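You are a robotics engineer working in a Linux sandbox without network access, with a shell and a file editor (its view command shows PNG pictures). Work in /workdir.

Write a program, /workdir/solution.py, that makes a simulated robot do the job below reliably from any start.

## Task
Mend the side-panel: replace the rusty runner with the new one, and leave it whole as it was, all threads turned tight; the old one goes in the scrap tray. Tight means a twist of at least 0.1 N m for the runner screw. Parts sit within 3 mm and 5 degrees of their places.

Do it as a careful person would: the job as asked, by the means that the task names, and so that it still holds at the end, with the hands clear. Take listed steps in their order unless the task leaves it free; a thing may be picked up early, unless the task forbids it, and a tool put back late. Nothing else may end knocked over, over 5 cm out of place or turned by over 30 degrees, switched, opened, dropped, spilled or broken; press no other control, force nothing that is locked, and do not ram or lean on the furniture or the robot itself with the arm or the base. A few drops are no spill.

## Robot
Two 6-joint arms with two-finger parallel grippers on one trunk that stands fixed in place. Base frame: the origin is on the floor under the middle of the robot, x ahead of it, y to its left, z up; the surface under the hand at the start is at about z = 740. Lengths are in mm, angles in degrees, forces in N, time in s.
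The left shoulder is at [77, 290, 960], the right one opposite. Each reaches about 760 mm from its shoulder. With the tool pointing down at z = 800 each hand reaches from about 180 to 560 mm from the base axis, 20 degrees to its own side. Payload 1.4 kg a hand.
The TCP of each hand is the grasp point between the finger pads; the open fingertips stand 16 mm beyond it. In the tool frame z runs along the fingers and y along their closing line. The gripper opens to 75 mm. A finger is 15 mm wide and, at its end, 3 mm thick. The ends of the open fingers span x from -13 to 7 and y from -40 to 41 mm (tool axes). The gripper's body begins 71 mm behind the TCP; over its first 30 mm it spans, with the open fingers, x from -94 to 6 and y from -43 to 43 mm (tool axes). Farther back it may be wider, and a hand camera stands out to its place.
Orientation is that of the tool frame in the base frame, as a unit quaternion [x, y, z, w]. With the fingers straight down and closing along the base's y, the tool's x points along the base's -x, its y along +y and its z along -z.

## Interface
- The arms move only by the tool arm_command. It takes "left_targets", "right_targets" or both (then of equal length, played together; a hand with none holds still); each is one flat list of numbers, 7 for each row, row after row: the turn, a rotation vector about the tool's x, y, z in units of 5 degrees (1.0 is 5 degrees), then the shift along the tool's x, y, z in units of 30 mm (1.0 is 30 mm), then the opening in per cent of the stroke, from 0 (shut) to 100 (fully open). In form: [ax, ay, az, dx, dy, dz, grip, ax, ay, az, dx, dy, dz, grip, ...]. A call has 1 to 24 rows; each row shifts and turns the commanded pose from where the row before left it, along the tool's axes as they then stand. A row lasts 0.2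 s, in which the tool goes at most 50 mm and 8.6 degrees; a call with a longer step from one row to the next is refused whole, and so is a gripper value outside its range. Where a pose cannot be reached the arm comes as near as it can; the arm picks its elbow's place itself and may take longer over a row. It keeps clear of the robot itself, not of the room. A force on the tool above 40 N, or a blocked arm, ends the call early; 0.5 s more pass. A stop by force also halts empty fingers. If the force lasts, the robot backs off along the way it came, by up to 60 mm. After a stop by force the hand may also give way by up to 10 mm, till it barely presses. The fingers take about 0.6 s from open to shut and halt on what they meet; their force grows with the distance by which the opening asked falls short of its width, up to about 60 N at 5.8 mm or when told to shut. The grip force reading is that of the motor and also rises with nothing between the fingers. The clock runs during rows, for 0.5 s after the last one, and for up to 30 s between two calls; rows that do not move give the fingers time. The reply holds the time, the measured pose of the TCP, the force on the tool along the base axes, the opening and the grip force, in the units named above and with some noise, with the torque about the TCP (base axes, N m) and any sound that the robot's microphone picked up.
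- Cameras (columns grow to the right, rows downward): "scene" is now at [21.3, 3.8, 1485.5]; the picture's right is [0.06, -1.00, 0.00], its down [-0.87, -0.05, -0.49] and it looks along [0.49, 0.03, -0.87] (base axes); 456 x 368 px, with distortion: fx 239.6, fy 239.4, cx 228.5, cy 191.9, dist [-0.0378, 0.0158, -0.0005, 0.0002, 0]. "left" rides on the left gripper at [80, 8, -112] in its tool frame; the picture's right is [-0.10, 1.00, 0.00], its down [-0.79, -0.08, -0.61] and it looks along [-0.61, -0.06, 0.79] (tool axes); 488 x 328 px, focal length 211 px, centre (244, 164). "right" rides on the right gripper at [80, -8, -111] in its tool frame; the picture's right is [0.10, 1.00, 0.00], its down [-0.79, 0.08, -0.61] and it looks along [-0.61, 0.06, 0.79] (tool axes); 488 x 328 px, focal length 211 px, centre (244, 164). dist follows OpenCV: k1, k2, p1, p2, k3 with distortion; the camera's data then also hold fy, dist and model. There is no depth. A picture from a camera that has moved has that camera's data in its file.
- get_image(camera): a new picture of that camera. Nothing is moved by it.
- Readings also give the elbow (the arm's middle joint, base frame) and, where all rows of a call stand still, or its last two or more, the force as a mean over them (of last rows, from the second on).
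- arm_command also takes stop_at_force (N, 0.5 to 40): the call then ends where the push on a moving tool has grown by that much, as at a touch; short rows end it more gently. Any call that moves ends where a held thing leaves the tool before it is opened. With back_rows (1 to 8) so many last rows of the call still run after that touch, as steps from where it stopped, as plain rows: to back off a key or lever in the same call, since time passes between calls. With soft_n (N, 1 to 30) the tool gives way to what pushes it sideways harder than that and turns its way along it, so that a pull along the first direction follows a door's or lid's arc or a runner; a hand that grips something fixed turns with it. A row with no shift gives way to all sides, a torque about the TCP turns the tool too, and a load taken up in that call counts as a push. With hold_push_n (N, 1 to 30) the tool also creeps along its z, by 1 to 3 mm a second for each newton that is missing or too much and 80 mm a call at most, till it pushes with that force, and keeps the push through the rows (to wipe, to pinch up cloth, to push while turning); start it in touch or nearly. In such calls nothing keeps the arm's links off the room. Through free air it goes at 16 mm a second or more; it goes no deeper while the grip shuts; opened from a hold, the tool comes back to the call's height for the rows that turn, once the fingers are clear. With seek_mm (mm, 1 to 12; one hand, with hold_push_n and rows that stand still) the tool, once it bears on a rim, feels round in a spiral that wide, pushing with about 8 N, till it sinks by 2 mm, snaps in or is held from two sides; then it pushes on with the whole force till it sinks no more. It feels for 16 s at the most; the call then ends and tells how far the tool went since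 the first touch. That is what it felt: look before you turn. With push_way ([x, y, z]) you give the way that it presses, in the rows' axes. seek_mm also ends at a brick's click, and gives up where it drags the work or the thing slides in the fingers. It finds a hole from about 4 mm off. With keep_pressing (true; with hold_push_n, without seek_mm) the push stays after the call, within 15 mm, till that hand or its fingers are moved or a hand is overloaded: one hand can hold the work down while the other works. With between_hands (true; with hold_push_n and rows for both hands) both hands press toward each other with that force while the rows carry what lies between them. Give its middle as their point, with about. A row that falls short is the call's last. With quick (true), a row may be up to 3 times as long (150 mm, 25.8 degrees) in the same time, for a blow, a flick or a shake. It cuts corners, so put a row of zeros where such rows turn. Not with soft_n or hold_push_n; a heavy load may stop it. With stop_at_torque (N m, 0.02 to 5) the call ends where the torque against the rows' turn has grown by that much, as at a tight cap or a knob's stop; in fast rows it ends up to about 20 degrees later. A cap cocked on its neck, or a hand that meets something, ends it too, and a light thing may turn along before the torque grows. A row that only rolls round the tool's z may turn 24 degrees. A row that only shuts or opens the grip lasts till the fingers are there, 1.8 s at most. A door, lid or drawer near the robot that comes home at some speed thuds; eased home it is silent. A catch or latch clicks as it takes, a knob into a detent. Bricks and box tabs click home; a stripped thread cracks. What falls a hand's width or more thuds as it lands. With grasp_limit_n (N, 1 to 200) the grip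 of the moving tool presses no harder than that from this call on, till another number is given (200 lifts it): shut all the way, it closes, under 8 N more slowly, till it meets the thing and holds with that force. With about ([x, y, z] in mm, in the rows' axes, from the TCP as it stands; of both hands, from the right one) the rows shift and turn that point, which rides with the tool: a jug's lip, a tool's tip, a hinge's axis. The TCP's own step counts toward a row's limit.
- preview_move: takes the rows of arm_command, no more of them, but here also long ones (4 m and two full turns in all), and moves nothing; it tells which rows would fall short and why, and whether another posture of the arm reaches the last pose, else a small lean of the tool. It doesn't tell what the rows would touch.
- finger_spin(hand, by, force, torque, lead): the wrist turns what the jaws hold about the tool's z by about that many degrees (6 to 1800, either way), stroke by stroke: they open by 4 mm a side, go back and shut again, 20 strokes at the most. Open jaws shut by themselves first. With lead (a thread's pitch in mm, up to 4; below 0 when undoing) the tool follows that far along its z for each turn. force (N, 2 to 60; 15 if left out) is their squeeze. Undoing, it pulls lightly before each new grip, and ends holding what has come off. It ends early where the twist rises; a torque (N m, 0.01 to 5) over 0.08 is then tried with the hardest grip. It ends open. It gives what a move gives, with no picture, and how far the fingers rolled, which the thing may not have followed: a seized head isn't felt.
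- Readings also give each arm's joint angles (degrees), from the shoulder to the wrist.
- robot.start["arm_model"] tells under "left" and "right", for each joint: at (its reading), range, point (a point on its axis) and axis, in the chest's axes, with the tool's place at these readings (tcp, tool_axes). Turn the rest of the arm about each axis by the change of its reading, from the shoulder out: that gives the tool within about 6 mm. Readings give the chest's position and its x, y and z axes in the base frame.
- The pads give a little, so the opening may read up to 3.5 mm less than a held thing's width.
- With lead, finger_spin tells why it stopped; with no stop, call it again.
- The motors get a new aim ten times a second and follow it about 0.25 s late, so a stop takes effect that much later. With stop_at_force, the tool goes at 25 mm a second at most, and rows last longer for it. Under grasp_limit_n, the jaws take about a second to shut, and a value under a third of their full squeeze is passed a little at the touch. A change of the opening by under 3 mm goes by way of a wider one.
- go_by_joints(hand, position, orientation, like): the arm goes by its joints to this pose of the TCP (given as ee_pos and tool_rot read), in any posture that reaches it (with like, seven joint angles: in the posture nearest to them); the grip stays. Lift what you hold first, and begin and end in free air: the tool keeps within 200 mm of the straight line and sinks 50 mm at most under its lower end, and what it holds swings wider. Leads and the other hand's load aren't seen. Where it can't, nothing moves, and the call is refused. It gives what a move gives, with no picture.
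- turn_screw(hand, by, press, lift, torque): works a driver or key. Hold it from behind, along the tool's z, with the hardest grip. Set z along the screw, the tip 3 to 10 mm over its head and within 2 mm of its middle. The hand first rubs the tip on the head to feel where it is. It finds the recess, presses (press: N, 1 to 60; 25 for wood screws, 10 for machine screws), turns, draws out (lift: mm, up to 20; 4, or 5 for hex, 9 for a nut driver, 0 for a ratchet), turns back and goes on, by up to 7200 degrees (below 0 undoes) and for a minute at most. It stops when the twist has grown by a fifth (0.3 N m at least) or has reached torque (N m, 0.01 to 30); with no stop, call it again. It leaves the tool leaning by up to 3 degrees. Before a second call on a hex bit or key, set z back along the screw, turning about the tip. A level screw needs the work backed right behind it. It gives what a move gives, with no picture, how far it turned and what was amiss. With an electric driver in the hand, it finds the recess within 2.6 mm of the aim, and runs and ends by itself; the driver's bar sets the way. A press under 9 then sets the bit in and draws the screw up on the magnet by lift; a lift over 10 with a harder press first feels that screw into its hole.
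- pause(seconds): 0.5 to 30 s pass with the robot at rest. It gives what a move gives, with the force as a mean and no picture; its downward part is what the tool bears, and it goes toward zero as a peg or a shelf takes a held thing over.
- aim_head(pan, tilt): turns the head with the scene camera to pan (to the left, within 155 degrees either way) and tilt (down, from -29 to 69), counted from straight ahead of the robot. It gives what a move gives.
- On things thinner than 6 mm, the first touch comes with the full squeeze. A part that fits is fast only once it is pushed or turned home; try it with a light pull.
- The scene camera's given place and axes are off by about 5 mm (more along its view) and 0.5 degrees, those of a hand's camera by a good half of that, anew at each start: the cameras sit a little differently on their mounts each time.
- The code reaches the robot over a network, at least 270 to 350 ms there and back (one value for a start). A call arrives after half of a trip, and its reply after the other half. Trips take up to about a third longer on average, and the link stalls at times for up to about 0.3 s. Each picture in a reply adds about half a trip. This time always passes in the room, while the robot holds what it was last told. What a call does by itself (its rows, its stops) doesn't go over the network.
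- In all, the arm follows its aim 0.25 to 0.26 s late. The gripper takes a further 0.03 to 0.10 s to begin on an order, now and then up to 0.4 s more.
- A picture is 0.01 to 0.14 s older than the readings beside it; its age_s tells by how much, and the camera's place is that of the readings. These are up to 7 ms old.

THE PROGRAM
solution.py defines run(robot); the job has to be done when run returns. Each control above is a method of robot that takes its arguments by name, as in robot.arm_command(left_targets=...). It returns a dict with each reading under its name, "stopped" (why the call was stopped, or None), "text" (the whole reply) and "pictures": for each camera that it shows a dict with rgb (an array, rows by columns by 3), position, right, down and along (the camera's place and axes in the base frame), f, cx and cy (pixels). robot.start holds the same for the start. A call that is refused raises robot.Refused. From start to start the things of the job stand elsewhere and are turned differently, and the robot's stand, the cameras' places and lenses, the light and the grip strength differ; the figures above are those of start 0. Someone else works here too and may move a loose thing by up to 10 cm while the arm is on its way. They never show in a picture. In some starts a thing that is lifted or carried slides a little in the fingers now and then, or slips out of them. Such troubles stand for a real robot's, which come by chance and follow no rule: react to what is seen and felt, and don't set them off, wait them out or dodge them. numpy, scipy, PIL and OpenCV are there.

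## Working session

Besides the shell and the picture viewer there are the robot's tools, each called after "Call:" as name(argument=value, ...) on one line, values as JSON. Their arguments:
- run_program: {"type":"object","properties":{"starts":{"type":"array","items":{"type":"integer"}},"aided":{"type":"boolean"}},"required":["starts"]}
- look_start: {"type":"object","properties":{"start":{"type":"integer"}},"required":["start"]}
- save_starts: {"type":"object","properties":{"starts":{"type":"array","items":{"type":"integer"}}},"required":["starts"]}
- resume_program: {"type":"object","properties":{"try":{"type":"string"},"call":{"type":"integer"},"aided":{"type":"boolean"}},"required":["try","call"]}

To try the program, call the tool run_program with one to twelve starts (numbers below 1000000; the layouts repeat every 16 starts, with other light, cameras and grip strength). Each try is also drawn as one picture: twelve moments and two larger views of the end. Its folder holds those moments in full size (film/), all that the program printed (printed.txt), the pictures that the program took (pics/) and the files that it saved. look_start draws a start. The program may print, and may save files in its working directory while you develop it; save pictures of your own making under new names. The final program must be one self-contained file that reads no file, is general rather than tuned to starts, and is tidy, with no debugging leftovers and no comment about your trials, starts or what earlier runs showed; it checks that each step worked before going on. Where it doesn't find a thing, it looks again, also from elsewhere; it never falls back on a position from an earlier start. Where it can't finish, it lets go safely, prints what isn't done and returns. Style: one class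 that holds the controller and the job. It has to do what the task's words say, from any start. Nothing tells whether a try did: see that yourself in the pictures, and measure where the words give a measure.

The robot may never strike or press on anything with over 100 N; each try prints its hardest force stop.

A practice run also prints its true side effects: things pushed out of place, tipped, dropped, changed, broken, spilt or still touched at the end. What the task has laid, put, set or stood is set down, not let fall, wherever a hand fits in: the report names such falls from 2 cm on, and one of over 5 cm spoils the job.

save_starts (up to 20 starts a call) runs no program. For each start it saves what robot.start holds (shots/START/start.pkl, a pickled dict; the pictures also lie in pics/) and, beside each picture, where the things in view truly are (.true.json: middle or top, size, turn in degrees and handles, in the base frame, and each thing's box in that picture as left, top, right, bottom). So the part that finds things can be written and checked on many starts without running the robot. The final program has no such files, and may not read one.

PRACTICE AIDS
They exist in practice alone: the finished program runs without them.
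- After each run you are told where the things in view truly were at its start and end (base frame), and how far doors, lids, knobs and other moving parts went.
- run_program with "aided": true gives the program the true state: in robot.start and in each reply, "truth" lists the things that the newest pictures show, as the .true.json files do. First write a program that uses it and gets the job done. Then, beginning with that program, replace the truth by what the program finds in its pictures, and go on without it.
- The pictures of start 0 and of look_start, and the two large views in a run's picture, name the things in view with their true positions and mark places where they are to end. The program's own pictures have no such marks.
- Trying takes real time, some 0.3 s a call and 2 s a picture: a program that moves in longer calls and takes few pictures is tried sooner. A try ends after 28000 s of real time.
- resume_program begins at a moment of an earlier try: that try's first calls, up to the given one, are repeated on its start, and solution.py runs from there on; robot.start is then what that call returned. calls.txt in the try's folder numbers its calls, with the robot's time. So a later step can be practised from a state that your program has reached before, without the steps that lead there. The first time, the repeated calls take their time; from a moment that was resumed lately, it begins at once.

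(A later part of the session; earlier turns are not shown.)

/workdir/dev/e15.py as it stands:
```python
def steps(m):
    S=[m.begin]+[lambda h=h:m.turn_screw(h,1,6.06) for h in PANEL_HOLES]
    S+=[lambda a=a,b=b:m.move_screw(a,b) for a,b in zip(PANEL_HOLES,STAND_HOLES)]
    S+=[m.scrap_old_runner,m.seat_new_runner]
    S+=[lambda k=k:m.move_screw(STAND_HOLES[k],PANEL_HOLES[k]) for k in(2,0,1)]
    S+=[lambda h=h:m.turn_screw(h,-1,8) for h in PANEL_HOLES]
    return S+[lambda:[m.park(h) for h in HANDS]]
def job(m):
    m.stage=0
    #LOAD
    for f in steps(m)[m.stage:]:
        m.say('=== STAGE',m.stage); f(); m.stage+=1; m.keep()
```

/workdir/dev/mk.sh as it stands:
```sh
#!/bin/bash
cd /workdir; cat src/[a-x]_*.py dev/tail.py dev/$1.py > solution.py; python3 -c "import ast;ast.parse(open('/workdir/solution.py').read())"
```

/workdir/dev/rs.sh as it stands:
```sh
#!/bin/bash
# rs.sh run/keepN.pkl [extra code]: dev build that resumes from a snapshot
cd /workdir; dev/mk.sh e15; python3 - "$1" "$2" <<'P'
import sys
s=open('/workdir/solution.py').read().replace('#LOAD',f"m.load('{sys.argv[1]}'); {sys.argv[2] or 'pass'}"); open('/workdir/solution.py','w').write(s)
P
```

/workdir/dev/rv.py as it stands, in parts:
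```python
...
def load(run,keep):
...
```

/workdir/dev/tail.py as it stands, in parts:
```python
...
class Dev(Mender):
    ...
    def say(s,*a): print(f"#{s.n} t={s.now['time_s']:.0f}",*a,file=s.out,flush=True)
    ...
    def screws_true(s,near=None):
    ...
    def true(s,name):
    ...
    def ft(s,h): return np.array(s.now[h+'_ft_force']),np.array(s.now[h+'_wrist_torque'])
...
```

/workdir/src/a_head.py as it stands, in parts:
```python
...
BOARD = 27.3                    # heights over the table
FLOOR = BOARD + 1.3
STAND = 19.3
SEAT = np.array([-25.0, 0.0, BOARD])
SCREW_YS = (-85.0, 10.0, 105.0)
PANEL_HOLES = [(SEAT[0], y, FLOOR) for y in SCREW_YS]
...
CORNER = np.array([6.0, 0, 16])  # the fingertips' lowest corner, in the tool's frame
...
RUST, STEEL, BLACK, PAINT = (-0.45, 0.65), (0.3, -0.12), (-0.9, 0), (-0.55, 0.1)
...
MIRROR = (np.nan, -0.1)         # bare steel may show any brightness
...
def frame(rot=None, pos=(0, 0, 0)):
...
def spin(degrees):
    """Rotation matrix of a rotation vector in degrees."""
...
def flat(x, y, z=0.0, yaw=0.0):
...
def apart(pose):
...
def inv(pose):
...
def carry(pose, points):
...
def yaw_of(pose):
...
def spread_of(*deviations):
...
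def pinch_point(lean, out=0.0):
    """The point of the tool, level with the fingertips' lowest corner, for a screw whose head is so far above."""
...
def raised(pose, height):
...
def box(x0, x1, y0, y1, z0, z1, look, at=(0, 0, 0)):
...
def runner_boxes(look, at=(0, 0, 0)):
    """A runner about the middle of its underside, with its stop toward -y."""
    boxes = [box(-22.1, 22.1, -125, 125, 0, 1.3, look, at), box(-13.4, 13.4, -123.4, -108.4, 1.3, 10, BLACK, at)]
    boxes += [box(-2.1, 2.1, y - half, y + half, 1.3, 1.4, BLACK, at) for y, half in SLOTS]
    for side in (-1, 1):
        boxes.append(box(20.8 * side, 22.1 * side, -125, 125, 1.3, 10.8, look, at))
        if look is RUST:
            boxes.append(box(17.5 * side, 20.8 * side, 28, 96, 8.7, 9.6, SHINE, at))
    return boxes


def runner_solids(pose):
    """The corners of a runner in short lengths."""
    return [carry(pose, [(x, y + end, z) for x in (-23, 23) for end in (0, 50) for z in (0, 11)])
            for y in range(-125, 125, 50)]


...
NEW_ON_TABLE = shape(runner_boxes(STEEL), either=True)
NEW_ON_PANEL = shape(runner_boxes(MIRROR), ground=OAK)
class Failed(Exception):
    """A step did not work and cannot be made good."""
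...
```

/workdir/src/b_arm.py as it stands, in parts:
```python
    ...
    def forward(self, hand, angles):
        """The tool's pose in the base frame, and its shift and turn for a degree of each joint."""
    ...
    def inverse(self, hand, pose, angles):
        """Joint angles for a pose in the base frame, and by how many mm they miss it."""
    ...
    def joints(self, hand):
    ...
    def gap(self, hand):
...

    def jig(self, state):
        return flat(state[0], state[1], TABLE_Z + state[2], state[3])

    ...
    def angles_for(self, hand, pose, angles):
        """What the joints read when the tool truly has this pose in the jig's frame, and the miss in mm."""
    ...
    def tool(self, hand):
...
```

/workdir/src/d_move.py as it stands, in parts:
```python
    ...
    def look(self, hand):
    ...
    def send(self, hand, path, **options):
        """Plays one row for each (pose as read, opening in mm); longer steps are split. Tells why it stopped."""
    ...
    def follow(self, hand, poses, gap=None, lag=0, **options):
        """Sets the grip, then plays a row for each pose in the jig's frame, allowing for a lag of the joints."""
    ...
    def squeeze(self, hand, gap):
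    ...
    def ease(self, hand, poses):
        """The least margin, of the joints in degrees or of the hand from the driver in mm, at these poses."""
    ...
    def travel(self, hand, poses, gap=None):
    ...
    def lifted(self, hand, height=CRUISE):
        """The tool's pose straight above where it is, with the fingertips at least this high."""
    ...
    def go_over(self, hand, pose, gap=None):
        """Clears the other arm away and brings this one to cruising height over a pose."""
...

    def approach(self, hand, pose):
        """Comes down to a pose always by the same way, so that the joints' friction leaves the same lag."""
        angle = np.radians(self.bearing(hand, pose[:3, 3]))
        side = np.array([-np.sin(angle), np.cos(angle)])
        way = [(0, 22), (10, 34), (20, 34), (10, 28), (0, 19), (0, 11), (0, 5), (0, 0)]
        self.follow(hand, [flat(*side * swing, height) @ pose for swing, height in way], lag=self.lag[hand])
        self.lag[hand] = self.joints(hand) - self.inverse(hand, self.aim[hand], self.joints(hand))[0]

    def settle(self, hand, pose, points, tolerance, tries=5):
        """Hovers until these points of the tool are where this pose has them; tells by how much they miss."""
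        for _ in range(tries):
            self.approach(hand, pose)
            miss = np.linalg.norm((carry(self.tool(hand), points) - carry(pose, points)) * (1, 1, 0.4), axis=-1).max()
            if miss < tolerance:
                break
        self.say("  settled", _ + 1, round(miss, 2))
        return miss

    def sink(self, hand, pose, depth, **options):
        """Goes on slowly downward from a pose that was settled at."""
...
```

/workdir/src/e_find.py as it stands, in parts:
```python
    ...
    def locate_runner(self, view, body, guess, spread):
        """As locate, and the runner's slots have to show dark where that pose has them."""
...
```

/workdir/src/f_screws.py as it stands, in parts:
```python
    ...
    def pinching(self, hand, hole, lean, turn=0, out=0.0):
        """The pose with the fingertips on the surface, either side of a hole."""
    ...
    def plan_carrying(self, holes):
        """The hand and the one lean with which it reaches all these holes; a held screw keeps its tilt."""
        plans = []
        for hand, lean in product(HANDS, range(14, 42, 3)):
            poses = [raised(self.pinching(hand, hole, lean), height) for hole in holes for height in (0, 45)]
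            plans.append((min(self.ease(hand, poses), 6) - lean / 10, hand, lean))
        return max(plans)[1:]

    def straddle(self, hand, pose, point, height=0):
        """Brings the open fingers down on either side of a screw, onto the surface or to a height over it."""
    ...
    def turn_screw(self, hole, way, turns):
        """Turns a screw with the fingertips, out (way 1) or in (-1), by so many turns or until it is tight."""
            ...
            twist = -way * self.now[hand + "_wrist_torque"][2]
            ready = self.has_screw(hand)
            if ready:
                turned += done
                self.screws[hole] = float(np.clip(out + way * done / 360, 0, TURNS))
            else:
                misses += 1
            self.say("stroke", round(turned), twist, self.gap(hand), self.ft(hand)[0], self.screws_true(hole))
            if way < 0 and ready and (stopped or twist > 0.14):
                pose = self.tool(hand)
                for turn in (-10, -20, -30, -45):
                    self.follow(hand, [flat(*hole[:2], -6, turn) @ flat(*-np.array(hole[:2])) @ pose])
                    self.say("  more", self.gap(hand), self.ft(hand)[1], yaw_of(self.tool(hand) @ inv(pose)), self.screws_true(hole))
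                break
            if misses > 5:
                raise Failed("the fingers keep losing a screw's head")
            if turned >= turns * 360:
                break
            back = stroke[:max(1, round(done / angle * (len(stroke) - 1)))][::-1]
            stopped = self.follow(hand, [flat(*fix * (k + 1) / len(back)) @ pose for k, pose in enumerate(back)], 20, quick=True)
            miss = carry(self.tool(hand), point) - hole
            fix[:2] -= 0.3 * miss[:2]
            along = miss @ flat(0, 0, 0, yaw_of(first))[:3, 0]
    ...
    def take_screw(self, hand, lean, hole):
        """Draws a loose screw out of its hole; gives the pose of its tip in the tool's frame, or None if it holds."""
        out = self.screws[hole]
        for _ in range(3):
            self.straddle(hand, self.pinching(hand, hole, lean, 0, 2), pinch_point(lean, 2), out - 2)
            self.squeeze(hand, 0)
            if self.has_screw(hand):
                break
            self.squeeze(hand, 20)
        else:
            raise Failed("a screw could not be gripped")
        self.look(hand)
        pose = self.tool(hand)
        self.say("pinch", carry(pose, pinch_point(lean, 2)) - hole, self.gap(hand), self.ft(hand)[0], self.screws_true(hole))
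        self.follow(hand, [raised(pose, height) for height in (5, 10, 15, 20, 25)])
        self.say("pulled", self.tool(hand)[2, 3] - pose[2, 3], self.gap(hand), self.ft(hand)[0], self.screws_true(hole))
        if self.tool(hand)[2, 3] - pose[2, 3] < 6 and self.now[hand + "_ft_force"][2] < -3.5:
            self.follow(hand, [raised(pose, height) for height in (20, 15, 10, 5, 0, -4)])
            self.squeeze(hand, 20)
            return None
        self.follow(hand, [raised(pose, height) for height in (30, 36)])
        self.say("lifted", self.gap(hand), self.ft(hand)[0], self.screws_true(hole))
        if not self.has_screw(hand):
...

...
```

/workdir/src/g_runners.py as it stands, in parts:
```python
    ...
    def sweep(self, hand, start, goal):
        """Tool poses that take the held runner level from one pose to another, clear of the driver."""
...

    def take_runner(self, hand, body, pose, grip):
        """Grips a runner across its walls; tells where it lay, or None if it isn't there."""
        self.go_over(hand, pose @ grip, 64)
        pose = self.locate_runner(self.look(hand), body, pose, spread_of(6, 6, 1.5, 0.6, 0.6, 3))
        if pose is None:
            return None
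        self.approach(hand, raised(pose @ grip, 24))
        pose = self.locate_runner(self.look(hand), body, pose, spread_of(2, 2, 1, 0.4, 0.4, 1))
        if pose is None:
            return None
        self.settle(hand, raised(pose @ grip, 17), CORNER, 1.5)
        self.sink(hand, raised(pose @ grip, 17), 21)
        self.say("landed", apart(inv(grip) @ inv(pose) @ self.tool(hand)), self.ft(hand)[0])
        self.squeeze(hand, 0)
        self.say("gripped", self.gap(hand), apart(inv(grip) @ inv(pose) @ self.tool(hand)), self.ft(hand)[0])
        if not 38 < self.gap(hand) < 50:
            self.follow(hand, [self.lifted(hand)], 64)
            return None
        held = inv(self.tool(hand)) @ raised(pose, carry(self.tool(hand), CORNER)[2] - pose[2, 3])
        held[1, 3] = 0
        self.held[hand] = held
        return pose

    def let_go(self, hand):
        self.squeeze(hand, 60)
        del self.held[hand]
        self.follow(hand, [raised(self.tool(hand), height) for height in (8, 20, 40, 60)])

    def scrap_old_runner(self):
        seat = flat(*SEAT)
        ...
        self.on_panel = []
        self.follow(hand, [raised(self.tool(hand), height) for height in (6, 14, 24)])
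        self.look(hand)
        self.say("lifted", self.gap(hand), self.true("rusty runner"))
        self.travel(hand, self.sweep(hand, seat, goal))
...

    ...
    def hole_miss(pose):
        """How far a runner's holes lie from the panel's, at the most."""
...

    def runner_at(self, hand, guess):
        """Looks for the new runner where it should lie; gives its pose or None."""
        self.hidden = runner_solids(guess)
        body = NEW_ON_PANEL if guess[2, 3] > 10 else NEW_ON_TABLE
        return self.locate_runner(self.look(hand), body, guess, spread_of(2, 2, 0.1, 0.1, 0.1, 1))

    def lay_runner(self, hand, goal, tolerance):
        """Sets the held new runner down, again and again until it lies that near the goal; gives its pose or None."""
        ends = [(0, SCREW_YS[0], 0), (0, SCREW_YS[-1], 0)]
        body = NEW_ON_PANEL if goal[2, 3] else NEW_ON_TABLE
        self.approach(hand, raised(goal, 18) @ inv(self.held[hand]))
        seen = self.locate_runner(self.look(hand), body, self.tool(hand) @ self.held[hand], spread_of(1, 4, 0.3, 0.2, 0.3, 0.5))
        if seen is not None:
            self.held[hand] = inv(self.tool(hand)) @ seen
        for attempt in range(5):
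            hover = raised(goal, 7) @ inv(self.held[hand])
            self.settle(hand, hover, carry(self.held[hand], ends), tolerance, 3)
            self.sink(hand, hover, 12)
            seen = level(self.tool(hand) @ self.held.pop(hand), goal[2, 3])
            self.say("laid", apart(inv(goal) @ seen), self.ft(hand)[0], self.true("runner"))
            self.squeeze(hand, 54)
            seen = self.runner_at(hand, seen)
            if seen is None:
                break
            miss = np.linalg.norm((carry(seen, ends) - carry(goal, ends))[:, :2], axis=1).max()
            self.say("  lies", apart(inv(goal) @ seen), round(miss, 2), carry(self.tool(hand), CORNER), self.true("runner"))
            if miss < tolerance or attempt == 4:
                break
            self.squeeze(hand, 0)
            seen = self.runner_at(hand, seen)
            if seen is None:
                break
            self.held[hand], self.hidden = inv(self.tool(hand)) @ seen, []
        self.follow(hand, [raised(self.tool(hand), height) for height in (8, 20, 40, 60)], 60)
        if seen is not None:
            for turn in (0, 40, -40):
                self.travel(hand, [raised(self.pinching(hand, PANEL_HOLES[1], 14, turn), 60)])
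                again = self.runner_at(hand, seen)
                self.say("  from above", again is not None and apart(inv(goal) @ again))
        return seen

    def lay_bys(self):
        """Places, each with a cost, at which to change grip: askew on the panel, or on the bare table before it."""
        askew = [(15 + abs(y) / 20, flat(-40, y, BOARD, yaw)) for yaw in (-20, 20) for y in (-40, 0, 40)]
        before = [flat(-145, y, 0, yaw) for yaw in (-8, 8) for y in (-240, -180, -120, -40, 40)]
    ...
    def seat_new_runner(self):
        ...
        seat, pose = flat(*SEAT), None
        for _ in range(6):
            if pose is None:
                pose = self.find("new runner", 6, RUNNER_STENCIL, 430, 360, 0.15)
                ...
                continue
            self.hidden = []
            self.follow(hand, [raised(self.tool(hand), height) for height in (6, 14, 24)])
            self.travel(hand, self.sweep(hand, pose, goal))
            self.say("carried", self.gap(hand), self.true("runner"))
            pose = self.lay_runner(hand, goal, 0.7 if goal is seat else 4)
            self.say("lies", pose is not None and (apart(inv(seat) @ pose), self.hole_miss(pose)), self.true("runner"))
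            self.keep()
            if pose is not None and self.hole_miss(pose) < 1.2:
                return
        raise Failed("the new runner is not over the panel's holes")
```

```bash
cd /workdir; python3 - <<'E'
def sub(f,a,b):
    s=open(f).read(); assert s.count(a)==1,(f,a,s.count(a)); open(f,'w').write(s.replace(a,b))
H='src/a_head.py'
sub(H,'''    boxes = [box(-22.1, 22.1, -125, 125, 0, 1.3, look, at), box(-13.4, 13.4, -123.4, -108.4, 1.3, 10, BLACK, at)]
''','''    wide, high = (22.1, 10.8) if look is RUST else (22.5, 12.4)
    boxes = [box(-wide, wide, -125, 125, 0, 1.3, look, at), box(-13.4, 13.4, -123.4, -108.4, 1.3, 10, BLACK, at)]
''')
sub(H,'box(20.8 * side, 22.1 * side, -125, 125, 1.3, 10.8, look, at)','box(20.9 * side, wide * side, -125, 125, 1.3, high, look, at)')
sub(H,'for z in (0, 11)])','for z in (0, 13)])')
sub(H,'STAND = 19.3\n','RIM = BOARD + 1.5               # of the pocket in which a runner sits\nSTAND = 19.3\n')
G='src/g_runners.py'
s=open(G).read()
a=s.index('    def take_runner'); b=s.index('    def let_go')
s=s[:a]+'''    def take_runner(self, hand, body, pose, grip):
        """Grips a runner across its walls, a little above its underside; tells where it lay, or None if it isn't there."""
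        self.go_over(hand, pose @ grip, 64)
        pose = self.locate_runner(self.look(hand), body, pose, spread_of(6, 6, 1.5, 0.6, 0.6, 3))
        if pose is None:
            return None
        self.approach(hand, raised(pose @ grip, 24))
        pose = self.locate_runner(self.look(hand), body, pose, spread_of(2, 2, 1, 0.4, 0.4, 1))
        if pose is None:
            return None
        self.settle(hand, raised(pose @ grip, 19), CORNER, 1.5)
        self.sink(hand, raised(pose @ grip, 19), 14)
        self.say("landed", apart(inv(pose) @ self.tool(hand) @ inv(grip)), self.ft(hand)[0])
        self.follow(hand, [], 0, grasp_limit_n=200)
        self.say("gripped", self.gap(hand), apart(inv(pose) @ self.tool(hand) @ inv(grip)), self.ft(hand)[0])
        if not 38 < self.gap(hand) < 50:
            self.follow(hand, [self.lifted(hand)], 64)
            return None
        self.held[hand], self.hidden = inv(self.tool(hand)) @ pose, []
        self.held[hand][1, 3] = 0
        self.follow(hand, [raised(self.tool(hand), height) for height in (6, 14, 24)])
        return pose

'''+s[b:]
s=s.replace('''        self.follow(hand, [raised(self.tool(hand), height) for height in (6, 14, 24)])
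        self.look(hand)
''','''        self.look(hand)
''')
s=s.replace('''        self.squeeze(hand, 60)
        del self.held[hand]
''','''        self.follow(hand, [], 60, grasp_limit_n=200)
        del self.held[hand]
''')
a=s.index('    def runner_at'); b=s.index('    def lay_bys')
s=s[:a]+'''    def runner_at(self, hand, guess):
        """Looks for the new runner where it should lie; gives its pose or None."""
        self.hidden = runner_solids(guess)
        body = NEW_ON_PANEL if guess[2, 3] > 10 else NEW_ON_TABLE
        return self.locate_runner(self.look(hand), body, guess, spread_of(3, 3, 1, 0.3, 0.3, 1.5))

    def ease_in(self, hand):
        """Works the held runner into its pocket: tilted, so that one edge drops in and slides to a corner.

        Tells whether the pocket then holds it against a push the other way.
        """
        def holding(x, y, z, tilt):
            edge = frame(spin([0, tilt, 0]), SEAT + (x + 22.5, y, z))
            return edge @ flat(-22.5, 0) @ inv(self.held[hand])

        def slide(*stations, **options):
            way = np.concatenate([np.linspace(one, other, 6)[1:] for one, other in zip(stations, stations[1:])])
            self.follow(hand, [holding(*station) for station in way], lag=self.lag[hand], **options)
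            self.say("  slid", apart(inv(flat(*SEAT)) @ self.tool(hand) @ self.held[hand]), self.gap(hand), self.now[hand + "_grasp_force"], self.ft(hand)[0], self.true("runner"))
            return (self.tool(hand) @ self.held[hand])[:2, 3]

        self.settle(hand, holding(-3.5, 3.5, 9, 4), carry(self.held[hand], [(0, -120, 0), (0, 120, 0)]), 1.5, 3)
        slide((-3.5, 3.5, 9, 4), (-3.5, 3.5, -7, 4), grasp_limit_n=18)
        slide((-3.5, 3.5, -7, 4), (14, 3.5, -7, 4))
        slide((14, 3.5, -7, 4), (11, -16, -7, 4))
        cornered = slide((11, -16, -7, 4), (10, -12, -7, 0))
        pushed = slide((10, -12, -7, 0), (-13, 14, -7, 0))
        slide((-13, 14, -7, 0), (0, 0, 0, 0))
        return np.abs(pushed - cornered).max() < 4

    def lay_runner(self, hand, goal, seating):
        """Sets the held new runner down; tells whether it went into the pocket."""
        body = NEW_ON_PANEL if goal[2, 3] else NEW_ON_TABLE
        self.approach(hand, raised(goal, 18) @ inv(self.held[hand]))
        seen = self.locate_runner(self.look(hand), body, self.tool(hand) @ self.held[hand], spread_of(1, 4, 1, 1, 0.3, 0.5))
        if seen is not None:
            self.held[hand] = inv(self.tool(hand)) @ seen
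        if seating:
            seating = self.ease_in(hand)
        else:
            self.approach(hand, raised(goal, 9) @ inv(self.held[hand]))
            self.sink(hand, raised(goal, 9) @ inv(self.held[hand]), 14, grasp_limit_n=18)
        self.let_go(hand)
        return seating

'''+s[b:]
s=s.replace("flat(-40, y, BOARD, yaw)","flat(-40, y, RIM, yaw)")
a=s.index('            self.hidden = []\n            self.follow(hand, [raised'); 
s=s[:a]+'''            self.travel(hand, self.sweep(hand, pose, goal))
            self.say("carried", self.gap(hand), self.true("runner"))
            seated = self.lay_runner(hand, goal, goal is seat)
            pose = self.runner_at(hand, goal)
            self.say("lies", seated, pose is not None and (apart(inv(seat) @ pose), self.hole_miss(pose)), self.true("runner"))
            if seated and pose is not None and self.hole_miss(pose) < 2:
                self.on_panel, self.hidden = runner_boxes(MIRROR, SEAT), []
                return
        raise Failed("the new runner is not in its pocket")
'''
s=s.replace('for _ in range(6):\n            if pose is None','for _ in range(3):\n            if pose is None')
open(G,'w').write(s)
E
dev/rs.sh 017_start32/keep177.pkl "m.screws={h:PROUD for h in m.screws}; m.loud=True"
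```

```text
(no output)
```

Call:
resume_program(try="017_start32", call=177, aided=true)

```text
start 32: the program ran to its end; ended at 984 s after 228 calls; force stops 0; side effects: none; picture: runs/019_start32/film.png
truly, at the start (base frame, mm): runner middle [450.0, -258.0, 746.0], turned 176.0 degrees; runner screw middle [415.0, 85.0, 765.0], turned -90.0 degrees; runner screw middle [415.0, -10.0, 765.0], turned -90.0 degrees; rusty runner middle [415.0, -20.0, 773.0], turned -90.0 degrees; scrap tray top [433.0, 336.0, 744.0], turned 6.0 degrees; cross screwdriver middle [394.0, -402.0, 755.0], turned -34.0 degrees; scrap tray middle [433.0, 336.0, 754.0], turned 6.0 degrees; oak side-panel middle [440.0, -20.0, 766.0], turned -90.0 degrees; electric cross screwdriver middle [591.0, -21.0, 899.0], turned -111.0 degrees; way bar (green end pushed in: it drives in; red: o middle [595.0, -23.0, 848.0], slid to -5.0 (shut -5.0, open 5.0); electric cross screwdriver shaft middle [590.0, -21.0, 795.0], turned to -0.0 degrees (shut 0.0, open 360.0); tool block middle [590.0, -21.0, 775.0], turned -111.0 degrees
truly, at the end (base frame, mm): runner middle [415.0, -20.0, 773.0], turned -90.0 degrees; runner screw middle [415.0, 85.0, 765.0], turned 41.0 degrees; rusty runner middle [430.0, 336.0, 750.0], turned 6.0 degrees; scrap tray top [433.0, 336.0, 744.0], turned 6.0 degrees; cross screwdriver middle [394.0, -402.0, 755.0], turned -34.0 degrees; scrap tray middle [433.0, 336.0, 754.0], turned 6.0 degrees; left side arm middle [255.0, 791.0, 765.0], turned 156.0 degrees
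truly, parts that move: way bar (green end pushed in: it drives in; red: o slides from -5 (shut) to 5 (open) mm: -5 at the start, -5 to -5 on the way, -5 at the end; electric cross screwdriver shaft turns from 0 (shut) to 360 (open) degrees: -0 at the start, -0 to -0 on the way, -0 at the end
real s 837
```

```bash
cd /workdir; cut -c1-200 runs/019_start32/out.txt | grep -v "  back"| head -150
```

```text
#177 t=442 === STAGE 8
#179 t=445 new runner 0.6364412 [   7.89 -232.42    0.     -0.     -0.    -92.  ]
#179 t=445 plan (7.333333333333333, 'right')
#179 t=445 goal [-25.    0.   27.3   0.    0.    0. ] [   0.      3.13   16.8  -122.05  122.05   10.68]
#181 t=456 look r 166/245 w0 True [ 1.2  1.2 -0.1]
#181 t=456 runner 109/199 [0.95 0.79 0.94] [ 4.92  3.44 -0.96  0.04 -0.06 -2.14]
#183 t=460 look r 104/187 w0 True [0.3 0.8 0.5]
#183 t=460 runner 138/256 [1.18 0.62 0.77] [-0.08  0.12 -0.98 -0.   -0.01 -0.06]
#184 t=463   settled 1 0.48
#185 t=464 landed [ 0.59 -0.62  3.92 -0.21 -0.15  0.08] [0.3 0.1 1.3]
#186 t=466 gripped 44.2 [ 0.46 -0.2   3.65 -0.09 -0.15  0.07] [1.1 0.  1.6]
#187 t=468 sweep 19.6
#188 t=472 carried 44.2 ([-26, -3, 79], -90, 1)
#190 t=475 look r 96/139 w0 True [-0.2 -0.  -0.2]
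#190 t=475 runner 53/77 [0.98 0.48 0.72] [ 0.04 -1.28  0.61 -0.64  0.04  0.05]
#193 t=483   settled 3 0.97
#194 t=485   slid [-4.07  3.58  2.76  0.13  4.16 -0.12] 44.7 20.8 [-1.   0.4  4.4] ([-29, 3, 36], -90, 4)
#195 t=487   slid [ 2.04  4.82  3.73 -0.06  5.92 -0.08] 44.7 20.7 [-4.3 -1.3  2.8] ([-24, 3, 37], -90, 6)
#196 t=489   slid [2.31 3.46 2.83 2.31 5.21 0.01] 44.7 20.5 [-0.7  3.2  6.7] ([-24, 3, 36], -90, 5)
#197 t=491   slid [1.63 3.45 1.1  3.29 2.44 0.13] 44.7 20.6 [-1.2  2.4  6.9] ([-25, 3, 35], -90, 2)
#198 t=492   slid [-2.63  6.53  1.89 -0.22 -0.6   0.03] 44.7 20.9 [2.8 0.2 6.3] ([-25, 4, 35], -90, 1)
#199 t=494   slid [ 0.12  3.63  1.24 -0.01 -0.36 -0.25] 44.7 20.7 [-1.3  0.4  1. ] ([-25, 3, 35], -90, 1)
#202 t=497 look r 126/209 w0 True [ 0.1 -0.5 -0.4]
#202 t=497 runner 99/143 [1.14 0.74 0.82] [ 0.31  3.82  2.43  0.09  0.03 -0.07]
#202 t=497 lies False (array([ 0.31,  3.82,  2.43,  0.09,  0.03, -0.07]), np.float64(3.8451868481044986)) ([-25, 3, 34], -90, 0)
#202 t=497 plan (7.333333333333333, 'left')
#202 t=497 goal [-25.    0.   27.3   0.    0.    0. ] [  0.    -3.13  16.8  122.05 122.05 -10.68]
#205 t=509 look l 96/146 w0 True [-0.9 -0.3  0.3]
#205 t=509 runner 99/152 [0.89 0.98 1.24] [ 0.1   1.64  0.91 -0.28  0.06  0.14]
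#207 t=512 look l 91/136 w0 True [1.2 0.8 0.3]
#207 t=512 runner 100/158 [0.91 1.19 1.36] [-0.19  0.24 -0.8  -0.07  0.01  0.01]
#208 t=516   settled 1 0.58
#209 t=518 landed [ 0.21 -0.62  6.56 -0.05  0.02  0.11] [0.4 1.1 0.2]
#210 t=520 gripped 44.2 [-1.15  0.17  2.81  0.03  0.09 -0.05] [0.3 1.1 1.3]
#211 t=521 sweep 20.0
#212 t=524 carried 44.2 ([-26, -3, 71], -90, 2)
#214 t=526 look l 71/90 w0 True [ 0.2  0.2 -0.3]
#214 t=526 runner 65/86 [0.8  1.27 1.37] [ 0.04 -2.89 -0.64  0.42 -0.01 -0.14]
#215 t=530   settled 1 0.39
#216 t=531   slid [-3.56  3.54  2.38  0.04  3.81  0.  ] 44.7 20.4 [0.4 0.3 3.7] ([-28, 4, 36], -90, 4)
#217 t=533   slid [2.2  3.45 2.74 0.47 5.48 0.32] 44.7 20.8 [-4.3  2.6  2.2] ([-24, 1, 36], -90, 5)
#218 t=535   slid [ 0.37 -1.12  2.55  2.48  6.6   0.24] 44.7 20.8 [-3.8  5.9  3. ] ([-24, -1, 36], -90, 6)
#219 t=537   slid [ 0.74 -0.93  1.09  2.42  2.34  0.29] 44.7 20.6 [-0.1  0.   7.2] ([-25, -1, 34], -90, 2)
#220 t=539   slid [-0.8   0.12  0.64 -2.46 -2.39  0.25] 44.7 20.6 [ 2.3 -3.1  3.7] ([-26, 0, 34], -90, 3)
#221 t=540   slid [-0.8   0.12  0.1  -0.18 -0.11  0.28] 44.7 20.9 [-2.2  2.8 -0.6] ([-26, 0, 34], -90, 0)
#224 t=543 look l 111/169 w0 True [-0.3 -0.3 -0.9]
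#224 t=543 runner 103/162 [0.87 1.06 1.23] [-0.2   0.    1.17 -0.09  0.03  0.18]
#224 t=543 lies True (array([-0.2 ,  0.  ,  1.17, -0.09,  0.03,  0.18]), np.float64(0.5365232718269076)) ([-25, 0, 33], -90, 0)
#224 t=543 KEEP
#224 t=543 === STAGE 9
#224 t=543 move left 14
#227 t=551 look l 250/390 w0 True [0.5 0.2 0.7]
#228 t=554   settled 1 0.72
#231 t=557 look l 198/326 w0 True [ 0.  -0.1  0.5]
#231 t=557 pinch [-0.41 -0.82  2.41] 9.0 [0.1 0.5 2.6] [([35, 224, 20], 133, 3)]
#232 t=560 pulled 16.910890352120873 9.0 [-0.7 -0.2  0.2] [([31, 225, 35], 133, 3)]
#233 t=561 lifted 9.0 [-0.5 -0.1 -0.1] [([30, 225, 46], 133, 3)]
#236 t=566 look l 485/818 w0 True [ 0.1  0.7 -0.4]
#238 t=569 look l 474/789 w0 True [0.3 0.  0.3]
#240 t=575   settled 2 0.34
#241 t=577 peck 0 [ 0.28 -0.17  5.26] [ 0.06  0.46 -3.89] 9.0 [-0.9  0.8  5.7] [([-25, 105, 31], 117, 0)]
#243 t=580 let go [([-25, 105, 31], 117, 0)] ([-26, 0, 33], -90, 0)
#243 t=580 KEEP
#243 t=580 === STAGE 10
#243 t=580 move left 17
#246 t=584 look l 393/616 w0 True [0.5 0.2 0.2]
#247 t=588   settled 1 0.31
#250 t=591 look l 323/535 w0 True [ 0.7 -0.5  0.1]
#250 t=591 pinch [ 0.66 -0.38  1.65] 9.2 [-0.1  1.8  4.6] [([-35, 224, 19], -7, 1)]
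#251 t=594 pulled 18.894137686701015 9.2 [ 0.4 -0.4 -2.1] [([-39, 224, 37], -7, 2)]
#252 t=595 lifted 9.2 [ 1.   0.3 -0.6] [([-38, 224, 49], -7, 2)]
#255 t=600 look l 227/370 w0 True [ 0.1  1.7 -1.1]
#257 t=604 look l 202/355 w0 True [-0.4  0.9 -0.4]
#260 t=612   settled 3 2.7
#261 t=614 peck 0 [ 1.33 -1.58  9.35] [-0.28 -0.59  0.94] 9.2 [ 1.6 -0.6  7.6] [([-25, -87, 36], -40, 4)]
#264 t=621   settled 3 2.34
#265 t=623 peck 1 [-0.31 -1.51  8.49] [-0.72 -0.27  1.19] 9.2 [ 0.7 -1.2  7.6] [([-26, -87, 36], -40, 4)]
#268 t=630   settled 3 1.23
#269 t=632 peck 2 [ 1.18 -0.84  6.32] [ 0.11 -0.62  0.64] 9.2 [0.8 0.  6.9] [([-24, -87, 36], -40, 4)]
#272 t=639   settled 3 1.57
#273 t=641 peck 3 [ 0.56 -0.35  2.21] [ 0.9  -0.55  0.98] 9.2 [ 0.9 -1.1  7.8] [([-24, -87, 36], -40, 5)]
#276 t=648   settled 3 2.96
#277 t=650 peck 4 [-0.61 -2.13 10.46] [-2.15 -0.08  0.66] 9.2 [0.1 1.  7.8] [([-27, -87, 36], -39, 4)]
#280 t=657   settled 3 1.38
#281 t=659 peck 5 [ 2.28 -0.08  4.57] [ 0.83 -0.05  1.06] 9.2 [ 1.8 -1.   6.2] [([-23, -86, 36], -40, 4)]
#284 t=666   settled 3 3.19
#285 t=668 peck 6 [-1.23  4.12  1.98] [ 2.86 -1.88  1.3 ] 9.2 [ 1.4 -0.2  4.9] [([-21, -88, 37], -39, 6)]
#287 t=673   settled 2 0.19
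#288 t=674 peck 7 [-0.83 -1.39  4.98] [-1.02 -1.31  0.73] 9.2 [0.8 0.  8.7] [([-25, -88, 36], -39, 5)]
#291 t=682   settled 3 3.01
#292 t=683 peck 8 [2.19 3.26 2.39] [0.33 2.14 0.99] 9.2 [-1.4  2.2  4.2] [([-23, -85, 36], -39, 5)]
#295 t=690   settled 3 1.5
#296 t=692 peck 9 [-0.43  1.63  5.56] [ 0.65 -2.2   1.34] 9.2 [ 1.5 -0.4  4.3] [([-23, -89, 37], -39, 6)]
#299 t=699   settled 3 4.78
#300 t=701 peck 10 [-0.83  1.71 -2.77] [-0.78  1.6  -3.09] 9.2 [0.4 0.  2.8] [([-25, -85, 31], -39, 0)]
#302 t=704 let go [([-25, -85, 31], -39, 0)] ([-25, 0, 33], -90, 0)
#302 t=704 KEEP
#302 t=704 === STAGE 11
#302 t=704 move left 14
#305 t=709 look l 370/545 w0 True [ 0.6 -0.6  0.9]
#306 t=713   settled 1 0.89
#309 t=715 look l 272/424 w0 True [0.4 0.1 0.3]
#309 t=715 pinch [-0.67  0.05  1.5 ] 9.2 [1.1 0.7 3.9] [([0, 225, 19], -80, 1)]
#310 t=718 pulled 17.909027984411978 9.2 [ 0.9 -0.4 -1. ] [([-4, 224, 36], -80, 1)]
#311 t=720 lifted 9.2 [ 1.   0.1 -1.1] [([-4, 224, 46], -80, 1)]
#314 t=724 look l 306/544 w0 True [ 0.1  0.6 -0.3]
#316 t=728 look l 290/518 w0 True [-0.1 -0.2 -0.3]
#317 t=731   settled 1 0.44
#318 t=733 peck 0 [-0.1   0.3   4.22] [-0.61  0.19 -4.29] 9.2 [0.  0.6 5.6] [([-25, 10, 31], -107, 0)]
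#320 t=736 let go [([-25, 10, 31], -107, 0)] ([-25, 0, 33], -90, 0)
#320 t=736 KEEP
#320 t=736 === STAGE 12
#320 t=736 turning right 14 100
#324 t=748 look r 265/580 w0 True [0.5 0.3 0.9]
#325 t=751   settled 1 0.91
#327 t=758 stroke 199 0.07 9.5 [-3.1 -1.6  0.8] [([-25, -85, 31], 123, 0)]
#329 t=765 stroke 398 0.08 9.5 [-2.3 -1.7  0.9] [([-25, -85, 30], -77, 0)]
#331 t=772 stroke 597 0.05 9.5 [-2.2 -1.4  1.7] [([-25, -85, 30], 86, 0)]
#333 t=779 stroke 796 0.05 9.5 [-3.  -1.9  2. ] [([-25, -85, 29], -114, 0)]
#335 t=787 stroke 995 0.06 9.5 [-1.1 -1.1  1.4] [([-25, -85, 29], 46, 0)]
#337 t=795 stroke 1194 0.03 9.5 [-2.4 -1.5  1.7] [([-25, -85, 28], -150, 0)]
#339 t=803 stroke 1393 0.03 9.5 [-1.6 -0.5  2.1] [([-25, -85, 28], 9, 0)]
#341 t=810 stroke 1592 0.04 9.5 [-2.  -1.1  2.2] [([-25, -85, 27], 170, 0)]
#343 t=817 stroke 1792 0.06 9.5 [-1.3 -0.8  2.5] [([-25, -85, 26], -30, 0)]
#345 t=824 stroke 1991 0.04 9.0 [-0.2 -0.1 -0.3] [([-25, -85, 26], 130, 0)]
#348 t=829 look r 266/562 w0 True [0.1 0.3 0.2]
#349 t=833   settled 1 0.93
#351 t=840 STOPPED stopped in row 10 (right hand): the torque grew by the amount asked; the commanded pose is now the measured on
#351 t=840 stroke 2179 -0.09 9.2 [2.2 0.7 2.5] [([-25, -85, 25], -59, 0)]
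#352 t=841   more 9.2 [ 0.11 -0.01  0.16] -7.545791319622058 [([-25, -85, 25], -64, 0)]
#353 t=842   more 9.2 [ 0.04 -0.17  0.14] -18.028150239306378 [([-25, -85, 25], -74, 0)]
#354 t=843   more 9.2 [-0.07  0.06  0.21] -26.92962951846412 [([-25, -85, 25], -83, 0)]
#355 t=844   more 9.2 [-0.12 -0.04  0.09] -27.33320884027689 [([-25, -85, 25], -83, 0)]
#356 t=846 KEEP
#356 t=846 === STAGE 13
#356 t=846 turning right 14 100
#360 t=856 look r 290/599 w0 True [-0.1 -0.1 -0.5]
#363 t=865   settled 3 1.14
#365 t=869 STOPPED stopped in row 6 (right hand): the torque grew by the amount asked; the commanded pose is now the measured one
#365 t=869 stroke 77 -0.08 9.5 [ 1.1 -0.7 -3.2] [([-25, 10, 31], 174, 0)]
#366 t=871   more 9.2 [-0.09  0.14  0.09] -8.410340427437145 [([-25, 10, 31], 165, 0)]
#367 t=872   more 9.2 [-0.12  0.14  0.02] -18.34574686784471 [([-25, 10, 31], 155, 0)]
#368 t=873   more 9.2 [0.1  0.04 0.05] -28.88100414299396 [([-25, 10, 31], 143, 0)]
#369 t=874   more 9.2 [0.21 0.13 0.07] -43.94880292901811 [([-25, 10, 31], 128, 0)]
#370 t=876 KEEP
#370 t=876 === STAGE 14
#370 t=876 turning left 14 100
#374 t=886 look l 177/295 w0 True [-0.4 -0.9  0.1]
#375 t=890   settled 1 0.93
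#377 t=895 stroke 199 0.02 9.5 [-2.   2.   3.7] [([-25, 105, 31], -82, 0)]
```

```bash
cd /workdir; cut -c1-200 runs/019_start32/out.txt | sed -n '/STAGE 14/,$p'; python3 - <<'E'
import pickle,numpy as np
L=pickle.load(open('/workdir/runs/019_start32/log.pkl','rb'))
for n in list(range(253,266))+[297,298,299,300]:
    r=L[n-177][1]; print(n,L[n-177][0],r['time_s'],r['left_joint angles'],r['left_ee_pos'],r['left_ft_force'],[l[:140] for l in r['text'].splitlines() if 'short' in l or 'clear' in l or 'near' in l])
E
```

```text
#370 t=876 === STAGE 14
#370 t=876 turning left 14 100
#374 t=886 look l 177/295 w0 True [-0.4 -0.9  0.1]
#375 t=890   settled 1 0.93
#377 t=895 stroke 199 0.02 9.5 [-2.   2.   3.7] [([-25, 105, 31], -82, 0)]
#378 t=899    back [-0.18 -2.87 -0.57] 2.7 [0.05 0.86 0.  ] True
#379 t=903 stroke 397 0.06 9.5 [-2.   2.5  2.1] [([-25, 105, 30], 95, 0)]
#380 t=906    back [-1.05 -1.87 -0.39] 2.1 [0.37 1.42 0.  ] True
#381 t=910 stroke 596 0.05 9.5 [-3.1  2.   1.5] [([-25, 105, 30], -97, 0)]
#382 t=912    back [ 0.04 -1.61 -0.29] 1.5 [0.36 1.9  0.  ] True
#383 t=917 stroke 794 0.04 9.5 [-3.1  1.5  2.8] [([-25, 105, 29], 65, 0)]
#384 t=920    back [-1.09 -1.79  0.01] 2.1 [0.69 2.44 0.  ] True
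#385 t=924 stroke 993 0.07 9.5 [-3.2  1.9  0.9] [([-25, 105, 29], -111, 0)]
#386 t=927    back [-0.22 -0.67 -0.47] 0.7 [0.75 2.64 0.  ] True
#387 t=932 stroke 1191 0.05 9.5 [-3.4  2.3  2.2] [([-25, 105, 28], 62, 0)]
#388 t=935    back [ 0.88 -0.7  -0.28] 0.3 [0.49 2.85 0.  ] True
#389 t=939 stroke 1390 0.03 9.5 [-2.9  2.4  2.5] [([-25, 105, 28], -131, 0)]
#390 t=942    back [ 1.01 -0.85 -0.09] 0.4 [0.18 3.11 0.  ] True
#391 t=946 stroke 1589 0.08 9.5 [-1.8  0.8  2.8] [([-25, 105, 27], 31, 0)]
#392 t=949    back [-0.6  -1.34 -0.36] 1.5 [0.36 3.51 0.  ] True
#393 t=953 stroke 1787 0.08 9.0 [-0.7  0.1  1.2] [([-25, 105, 27], -152, 0)]
#394 t=956    back [ 3.98  1.36 -0.42] -2.7 [-0.83  3.1   0.  ] True
#395 t=960 stroke 1986 0.08 9.2 [-1.9  0.9  1.1] [([-25, 105, 26], 24, 0)]
#396 t=963    back [ 2.75  0.44 -0.12] -1.4 [-1.66  2.97  0.  ] True
#397 t=967 stroke 2185 0.05 9.2 [-4.3  2.6  1.1] [([-25, 105, 26], -168, 0)]
#398 t=970    back [-1.61 -0.8  -0.27] 1.3 [-1.18  3.21  0.  ] True
#399 t=973 STOPPED stopped in row 8 (left hand): the torque grew by the amount asked; the commanded pose is now the measured one
#399 t=973 stroke 2327 -0.04 9.0 [ 0.6 -0.2  1.8] [([-25, 105, 25], 63, 0)]
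#400 t=974   more 9.0 [0.06 0.09 0.14] -7.096863624211232 [([-25, 105, 25], 57, 0)]
#401 t=975   more 9.0 [0.04 0.02 0.02] -17.618535484952186 [([-25, 105, 25], 51, 0)]
#402 t=977   more 9.0 [ 0.   -0.05  0.17] -27.74083704181172 [([-25, 105, 25], 50, 0)]
#403 t=978   more 8.8 [0.12 0.   0.32] -42.32507421021637 [([-25, 105, 25], 41, 0)]
#404 t=979 KEEP
#404 t=979 === STAGE 15
#405 t=984 KEEP
253 arm_command 597.9 [50.7, 60.3, 0.0, 43.9, 54.2, 92.1, 2.4] [411.1, -122.2, 848.8] [0.9, -1.9, 0.4] []
254 arm_command 600.3 [50.2, 61.4, 0.0, 49.2, 48.4, 91.8, 2.2] [413.1, -118.3, 816.7] [0.5, -0.9, 0.5] []Traceback (most recent call last):
  File "<stdin>", line 4, in <module>
KeyError: 'time_s'
```

```bash
cd /workdir; python3 - <<'E'
import pickle,numpy as np,re
L=pickle.load(open('/workdir/runs/019_start32/log.pkl','rb'))
for n in list(range(253,273))+[297,298,299,300]:
    r=L[n-177][1]
    if 'time_s' in r: print(n,r['time_s'],r['left_joint angles'],r['left_ee_pos'],r['left_ft_force'],[l[:140] for l in r['text'].splitlines() if 'short' in l or 'clear' in l or 'near' in l])
rows=[]
for run,off in (('017_start32',0),('017_start33',0),('017_start37',0),('017_start42',0),('018_start32',177),('019_start32',177)):
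    L=pickle.load(open(f'/workdir/runs/{run}/log.pkl','rb'))
    for l in open(f'/workdir/runs/{run}/out.txt'):
        if 'settled' in l:
            n=int(l.split()[0][1:]); r=L[n-off][1]; h=min(('left','right'),key=lambda h:r[h+'_ee_pos'][2]); q=r[h+'_joint angles']
            rows.append((q[3],q[4],q[1],int(l.split()[-2]),float(l.split()[-1])))
A=np.array(rows); A=A[np.argsort(A[:,0])]
for lo,hi in((40,50),(50,55),(55,60),(60,70),(70,80),(80,95),(95,140)):
    B=A[(A[:,0]>=lo)&(A[:,0]<hi)]; print(lo,hi,len(B),B[:,3].astype(int).tolist(),B[:,4].tolist())
E
```

```text
253 597.9 [50.7, 60.3, 0.0, 43.9, 54.2, 92.1, 2.4] [411.1, -122.2, 848.8] [0.9, -1.9, 0.4] []
254 600.3 [50.2, 61.4, 0.0, 49.2, 48.4, 91.8, 2.2] [413.1, -118.3, 816.7] [0.5, -0.9, 0.5] []
256 604.0 [50.8, 61.0, 0.0, 52.8, 46.0, 92.0, 2.3] [404.7, -117.1, 803.5] [1.5, -1.2, 7.0] []
258 607.3 [51.0, 60.7, 0.0, 54.6, 43.3, 92.3, 2.3] [406.2, -119.7, 799.2] [-0.8, 1.5, 2.0] []
259 609.7 [51.0, 60.3, 0.0, 52.9, 45.1, 91.9, 2.4] [406.9, -122.2, 810.2] [0.1, -0.4, -0.3] []
260 612.2 [50.9, 60.3, 0.0, 52.5, 45.3, 91.9, 2.1] [408.1, -121.8, 811.8] [0.0, -0.1, 0.3] []
261 613.8 [50.9, 60.4, 0.0, 54.2, 43.7, 91.9, 2.3] [406.7, -121.0, 803.3] [1.6, -0.6, 7.6] []
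262 616.3 [50.8, 60.3, 0.0, 54.1, 44.6, 91.8, 2.3] [405.1, -118.2, 804.0] [1.2, -0.6, 3.4] []
263 618.7 [51.0, 60.2, 0.0, 53.8, 44.3, 92.2, 2.2] [406.9, -120.5, 806.4] [1.4, -1.0, 0.4] []
264 621.2 [51.0, 60.1, 0.0, 53.0, 45.2, 91.9, 2.4] [406.5, -121.8, 810.9] [1.3, -2.0, 1.0] []
265 622.8 [50.9, 59.9, 0.0, 55.1, 43.0, 91.9, 2.4] [406.2, -120.6, 803.6] [0.7, -1.2, 7.6] []
266 625.3 [50.8, 60.1, 0.0, 52.7, 45.1, 92.1, 2.2] [408.9, -121.7, 812.7] [-1.5, 2.0, 0.9] []
267 627.8 [51.0, 60.4, 0.0, 53.5, 44.6, 91.7, 2.2] [405.6, -120.9, 805.8] [-0.6, 1.8, 1.5] []
268 630.2 [50.9, 60.8, 0.0, 52.2, 45.5, 92.2, 2.4] [408.0, -121.3, 808.7] [0.0, 0.5, 1.3] []
269 631.8 [51.0, 61.0, 0.0, 53.1, 44.4, 92.2, 2.5] [407.0, -121.2, 803.0] [0.8, 0.0, 6.9] []
270 634.2 [50.9, 60.9, 0.0, 53.1, 44.8, 92.1, 2.5] [406.9, -119.7, 803.9] [0.7, 0.8, 1.2] []
271 636.7 [50.8, 60.6, 0.0, 53.4, 45.3, 91.9, 1.9] [406.1, -117.1, 804.0] [1.4, -1.1, 4.1] []
272 639.1 [50.8, 60.5, 0.0, 53.8, 44.0, 91.9, 2.3] [407.5, -120.7, 804.6] [1.7, -1.4, 0.0] []
297 694.5 [51.0, 60.2, 0.0, 51.8, 45.5, 91.8, 2.2] [408.7, -125.2, 816.2] [0.5, -1.3, -0.1] []
298 697.0 [51.1, 61.3, 0.0, 51.6, 45.8, 92.2, 2.2] [407.7, -122.7, 807.5] [0.5, 0.3, 0.7] []
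299 699.4 [50.9, 61.4, 0.0, 53.1, 44.8, 92.1, 2.4] [406.4, -119.1, 799.4] [1.4, -0.6, -0.3] []
300 701.0 [50.9, 61.4, 0.0, 53.2, 44.6, 92.1, 2.3] [406.4, -119.2, 799.1] [0.4, 0.0, 2.8] []
40 50 1 [2] [0.67]
50 55 13 [3, 3, 3, 2, 3, 3, 3, 1, 3, 3, 3, 3, 3] [1.38, 1.23, 2.7, 0.19, 2.96, 2.34, 4.78, 0.33, 3.01, 1.57, 1.5, 3.19, 2.81]
55 60 5 [1, 1, 1, 3, 5] [0.43, 0.92, 0.59, 1.19, 1.08]
60 70 14 [3, 2, 1, 3, 1, 1, 3, 1, 1, 1, 3, 2, 2, 3] [0.97, 0.73, 0.64, 1.14, 0.39, 1.11, 0.84, 1.43, 0.16, 0.58, 0.6, 0.59, 0.47, 0.7]
70 80 10 [3, 3, 1, 3, 1, 3, 3, 1, 1, 1] [2.74, 1.47, 0.56, 1.01, 0.73, 0.63, 0.57, 0.37, 0.84, 1.18]
80 95 12 [1, 1, 1, 1, 2, 1, 1, 1, 1, 1, 1, 3] [0.44, 0.93, 0.91, 0.68, 0.71, 0.67, 0.48, 0.38, 0.66, 0.93, 0.91, 10.67]
95 140 15 [1, 1, 1, 2, 1, 1, 2, 3, 2, 3, 3, 2, 1, 4, 1] [0.34, 0.27, 0.84, 0.38, 0.72, 1.02, 0.34, 0.3, 0.18, 0.77, 0.21, 1.42, 0.89, 0.19, 0.31]
```

```bash
cd /workdir; python3 - <<'E'
def sub(f,a,b):
    s=open(f).read(); assert s.count(a)==1,(f,a,s.count(a)); open(f,'w').write(s.replace(a,b))
D='src/d_move.py'; s=open(D).read()
a=s.index('    def approach'); b=s.index('    def settle')
s=s[:a]+'''    def approach(self, hand, pose):
        """Comes down to a pose with each joint turning its own way, so that friction always leaves the same lag."""
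        goal = self.angles_for(hand, pose, self.joints(hand))[0]
        rise = self.angles_for(hand, raised(pose, 30), goal)[0] - goal
        upward = np.where(self.forward(hand, goal)[1][2] < -1, -1, 1)
        swing = np.where(np.abs(rise) > 0.4, np.sign(rise), upward) * np.maximum(2.8 - np.abs(rise), 0)
        way = [(0, 22), (0.5, 34), (1, 36), (1, 34), (0.5, 28), (0, 19), (0, 11), (0, 5), (0, 0)]
        steps = [self.angles_for(hand, raised(pose, height), goal)[0] + share * swing for share, height in way]
        self.send(hand, [(self.forward(hand, angles - self.lag[hand])[0], self.grip[hand]) for angles in steps])
        if self.force(hand)[2] < 4:
            self.lag[hand] = self.joints(hand) - self.inverse(hand, self.aim[hand], self.joints(hand))[0]
        else:
            self.lag[hand] = self.lag[hand] - rise / 6
        self.say("   lag", self.lag[hand], rise, apart(inv(pose) @ self.tool(hand)))

'''+s[b:]
open(D,'w').write(s)
sub('src/b_arm.py','''    def jig(self, state):''','''    def force(self, hand):
        return self.now[hand + "_ft_force"]

    def jig(self, state):''')
F='src/f_screws.py'
sub(F,'min(self.ease(hand, poses), 6) - lean / 10','min(self.ease(hand, poses), 14) - lean / 5')
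sub(F,'self.now[hand + "_ft_force"][2] < -3.5','self.force(hand)[2] < -3.5')
sub(F,'''            if way < 0 and ready and (stopped or twist > 0.14):
                pose = self.tool(hand)
                for turn in (-10, -20, -30, -45):
                    self.follow(hand, [flat(*hole[:2], -6, turn) @ flat(*-np.array(hole[:2])) @ pose])
                    self.say("  more", self.gap(hand), self.ft(hand)[1], yaw_of(self.tool(hand) @ inv(pose)), self.screws_true(hole))
                break
''','''            if way < 0 and ready and stopped and self.screws[hole] < 0.25:
                for torque in (0.15, 0.2, 0.25, 0.3, 0.4, 1):
                    self.follow(hand, [], 20)
                    self.straddle(hand, self.pinching(hand, hole, lean, 25), pinch_point(lean))
                    pose = self.tool(hand)
                    self.follow(hand, [raised(self.pinching(hand, hole, lean, turn), -6) for turn in range(20, -40, -5)], 0, stop_at_torque=torque)
                    self.say("  more", torque, self.gap(hand), self.ft(hand)[1], yaw_of(self.tool(hand) @ inv(pose)), self.screws_true(hole))
                break
''')
G='src/g_runners.py'; s=open(G).read()
a=s.index('        def slide('); b=s.index('    def lay_runner')
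s=s[:a]+'''        def slide(*step, **options):
            way = np.linspace(at, at + step, int(np.abs(step).max() / 4) + 3)[1:]
            self.follow(hand, [holding(*station) for station in way], lag=self.lag[hand], **options)
            at[:] += step
            at[2] += np.clip(0.8 * (self.force(hand)[2] - 3.5), -1.5, 3)
            self.say("  slid", at, apart(inv(flat(*SEAT)) @ self.tool(hand) @ self.held[hand]), self.ft(hand)[0], self.true("runner"))
            return (self.tool(hand) @ self.held[hand])[:2, 3] - SEAT[:2]

        def shove(way):
            place = slide(*11 * way, 0, 0)
            for _ in range(5):
                arrived = place @ way > -0.8
                place = slide(*4.5 * way, 0, 0)
                if arrived:
                    break

        at = np.array([-3.5, 3.5, 9, 4])
        self.settle(hand, holding(*at), carry(self.held[hand], [(0, -120, 0), (0, 120, 0)]), 1.5, 3)
        slide(0, 0, -14, 0, grasp_limit_n=18)
        shove(np.array([0, -1]))
        at[1] = max(at[1], -9)
        shove(np.array([1, 0]))
        cornered = slide(0, 0, -2, -6)
        slide(-at[0], -at[1], 0, 2)
        pushed = slide(-13, 13, 0, 0)
        slide(13, -13, 5, 0)
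        return np.abs(pushed - cornered).max() < 3.5

'''+s[b:]
open(G,'w').write(s)
sub('dev/e15.py',"S+=[lambda h=h:m.turn_screw(h,-1,8) for h in PANEL_HOLES]","S+=[lambda k=k:m.turn_screw(PANEL_HOLES[k],-1,8) for k in(0,1,2)]")
E
dev/rs.sh 017_start32/keep177.pkl "m.screws={h:PROUD for h in m.screws}"
```

```text
(no output)
```

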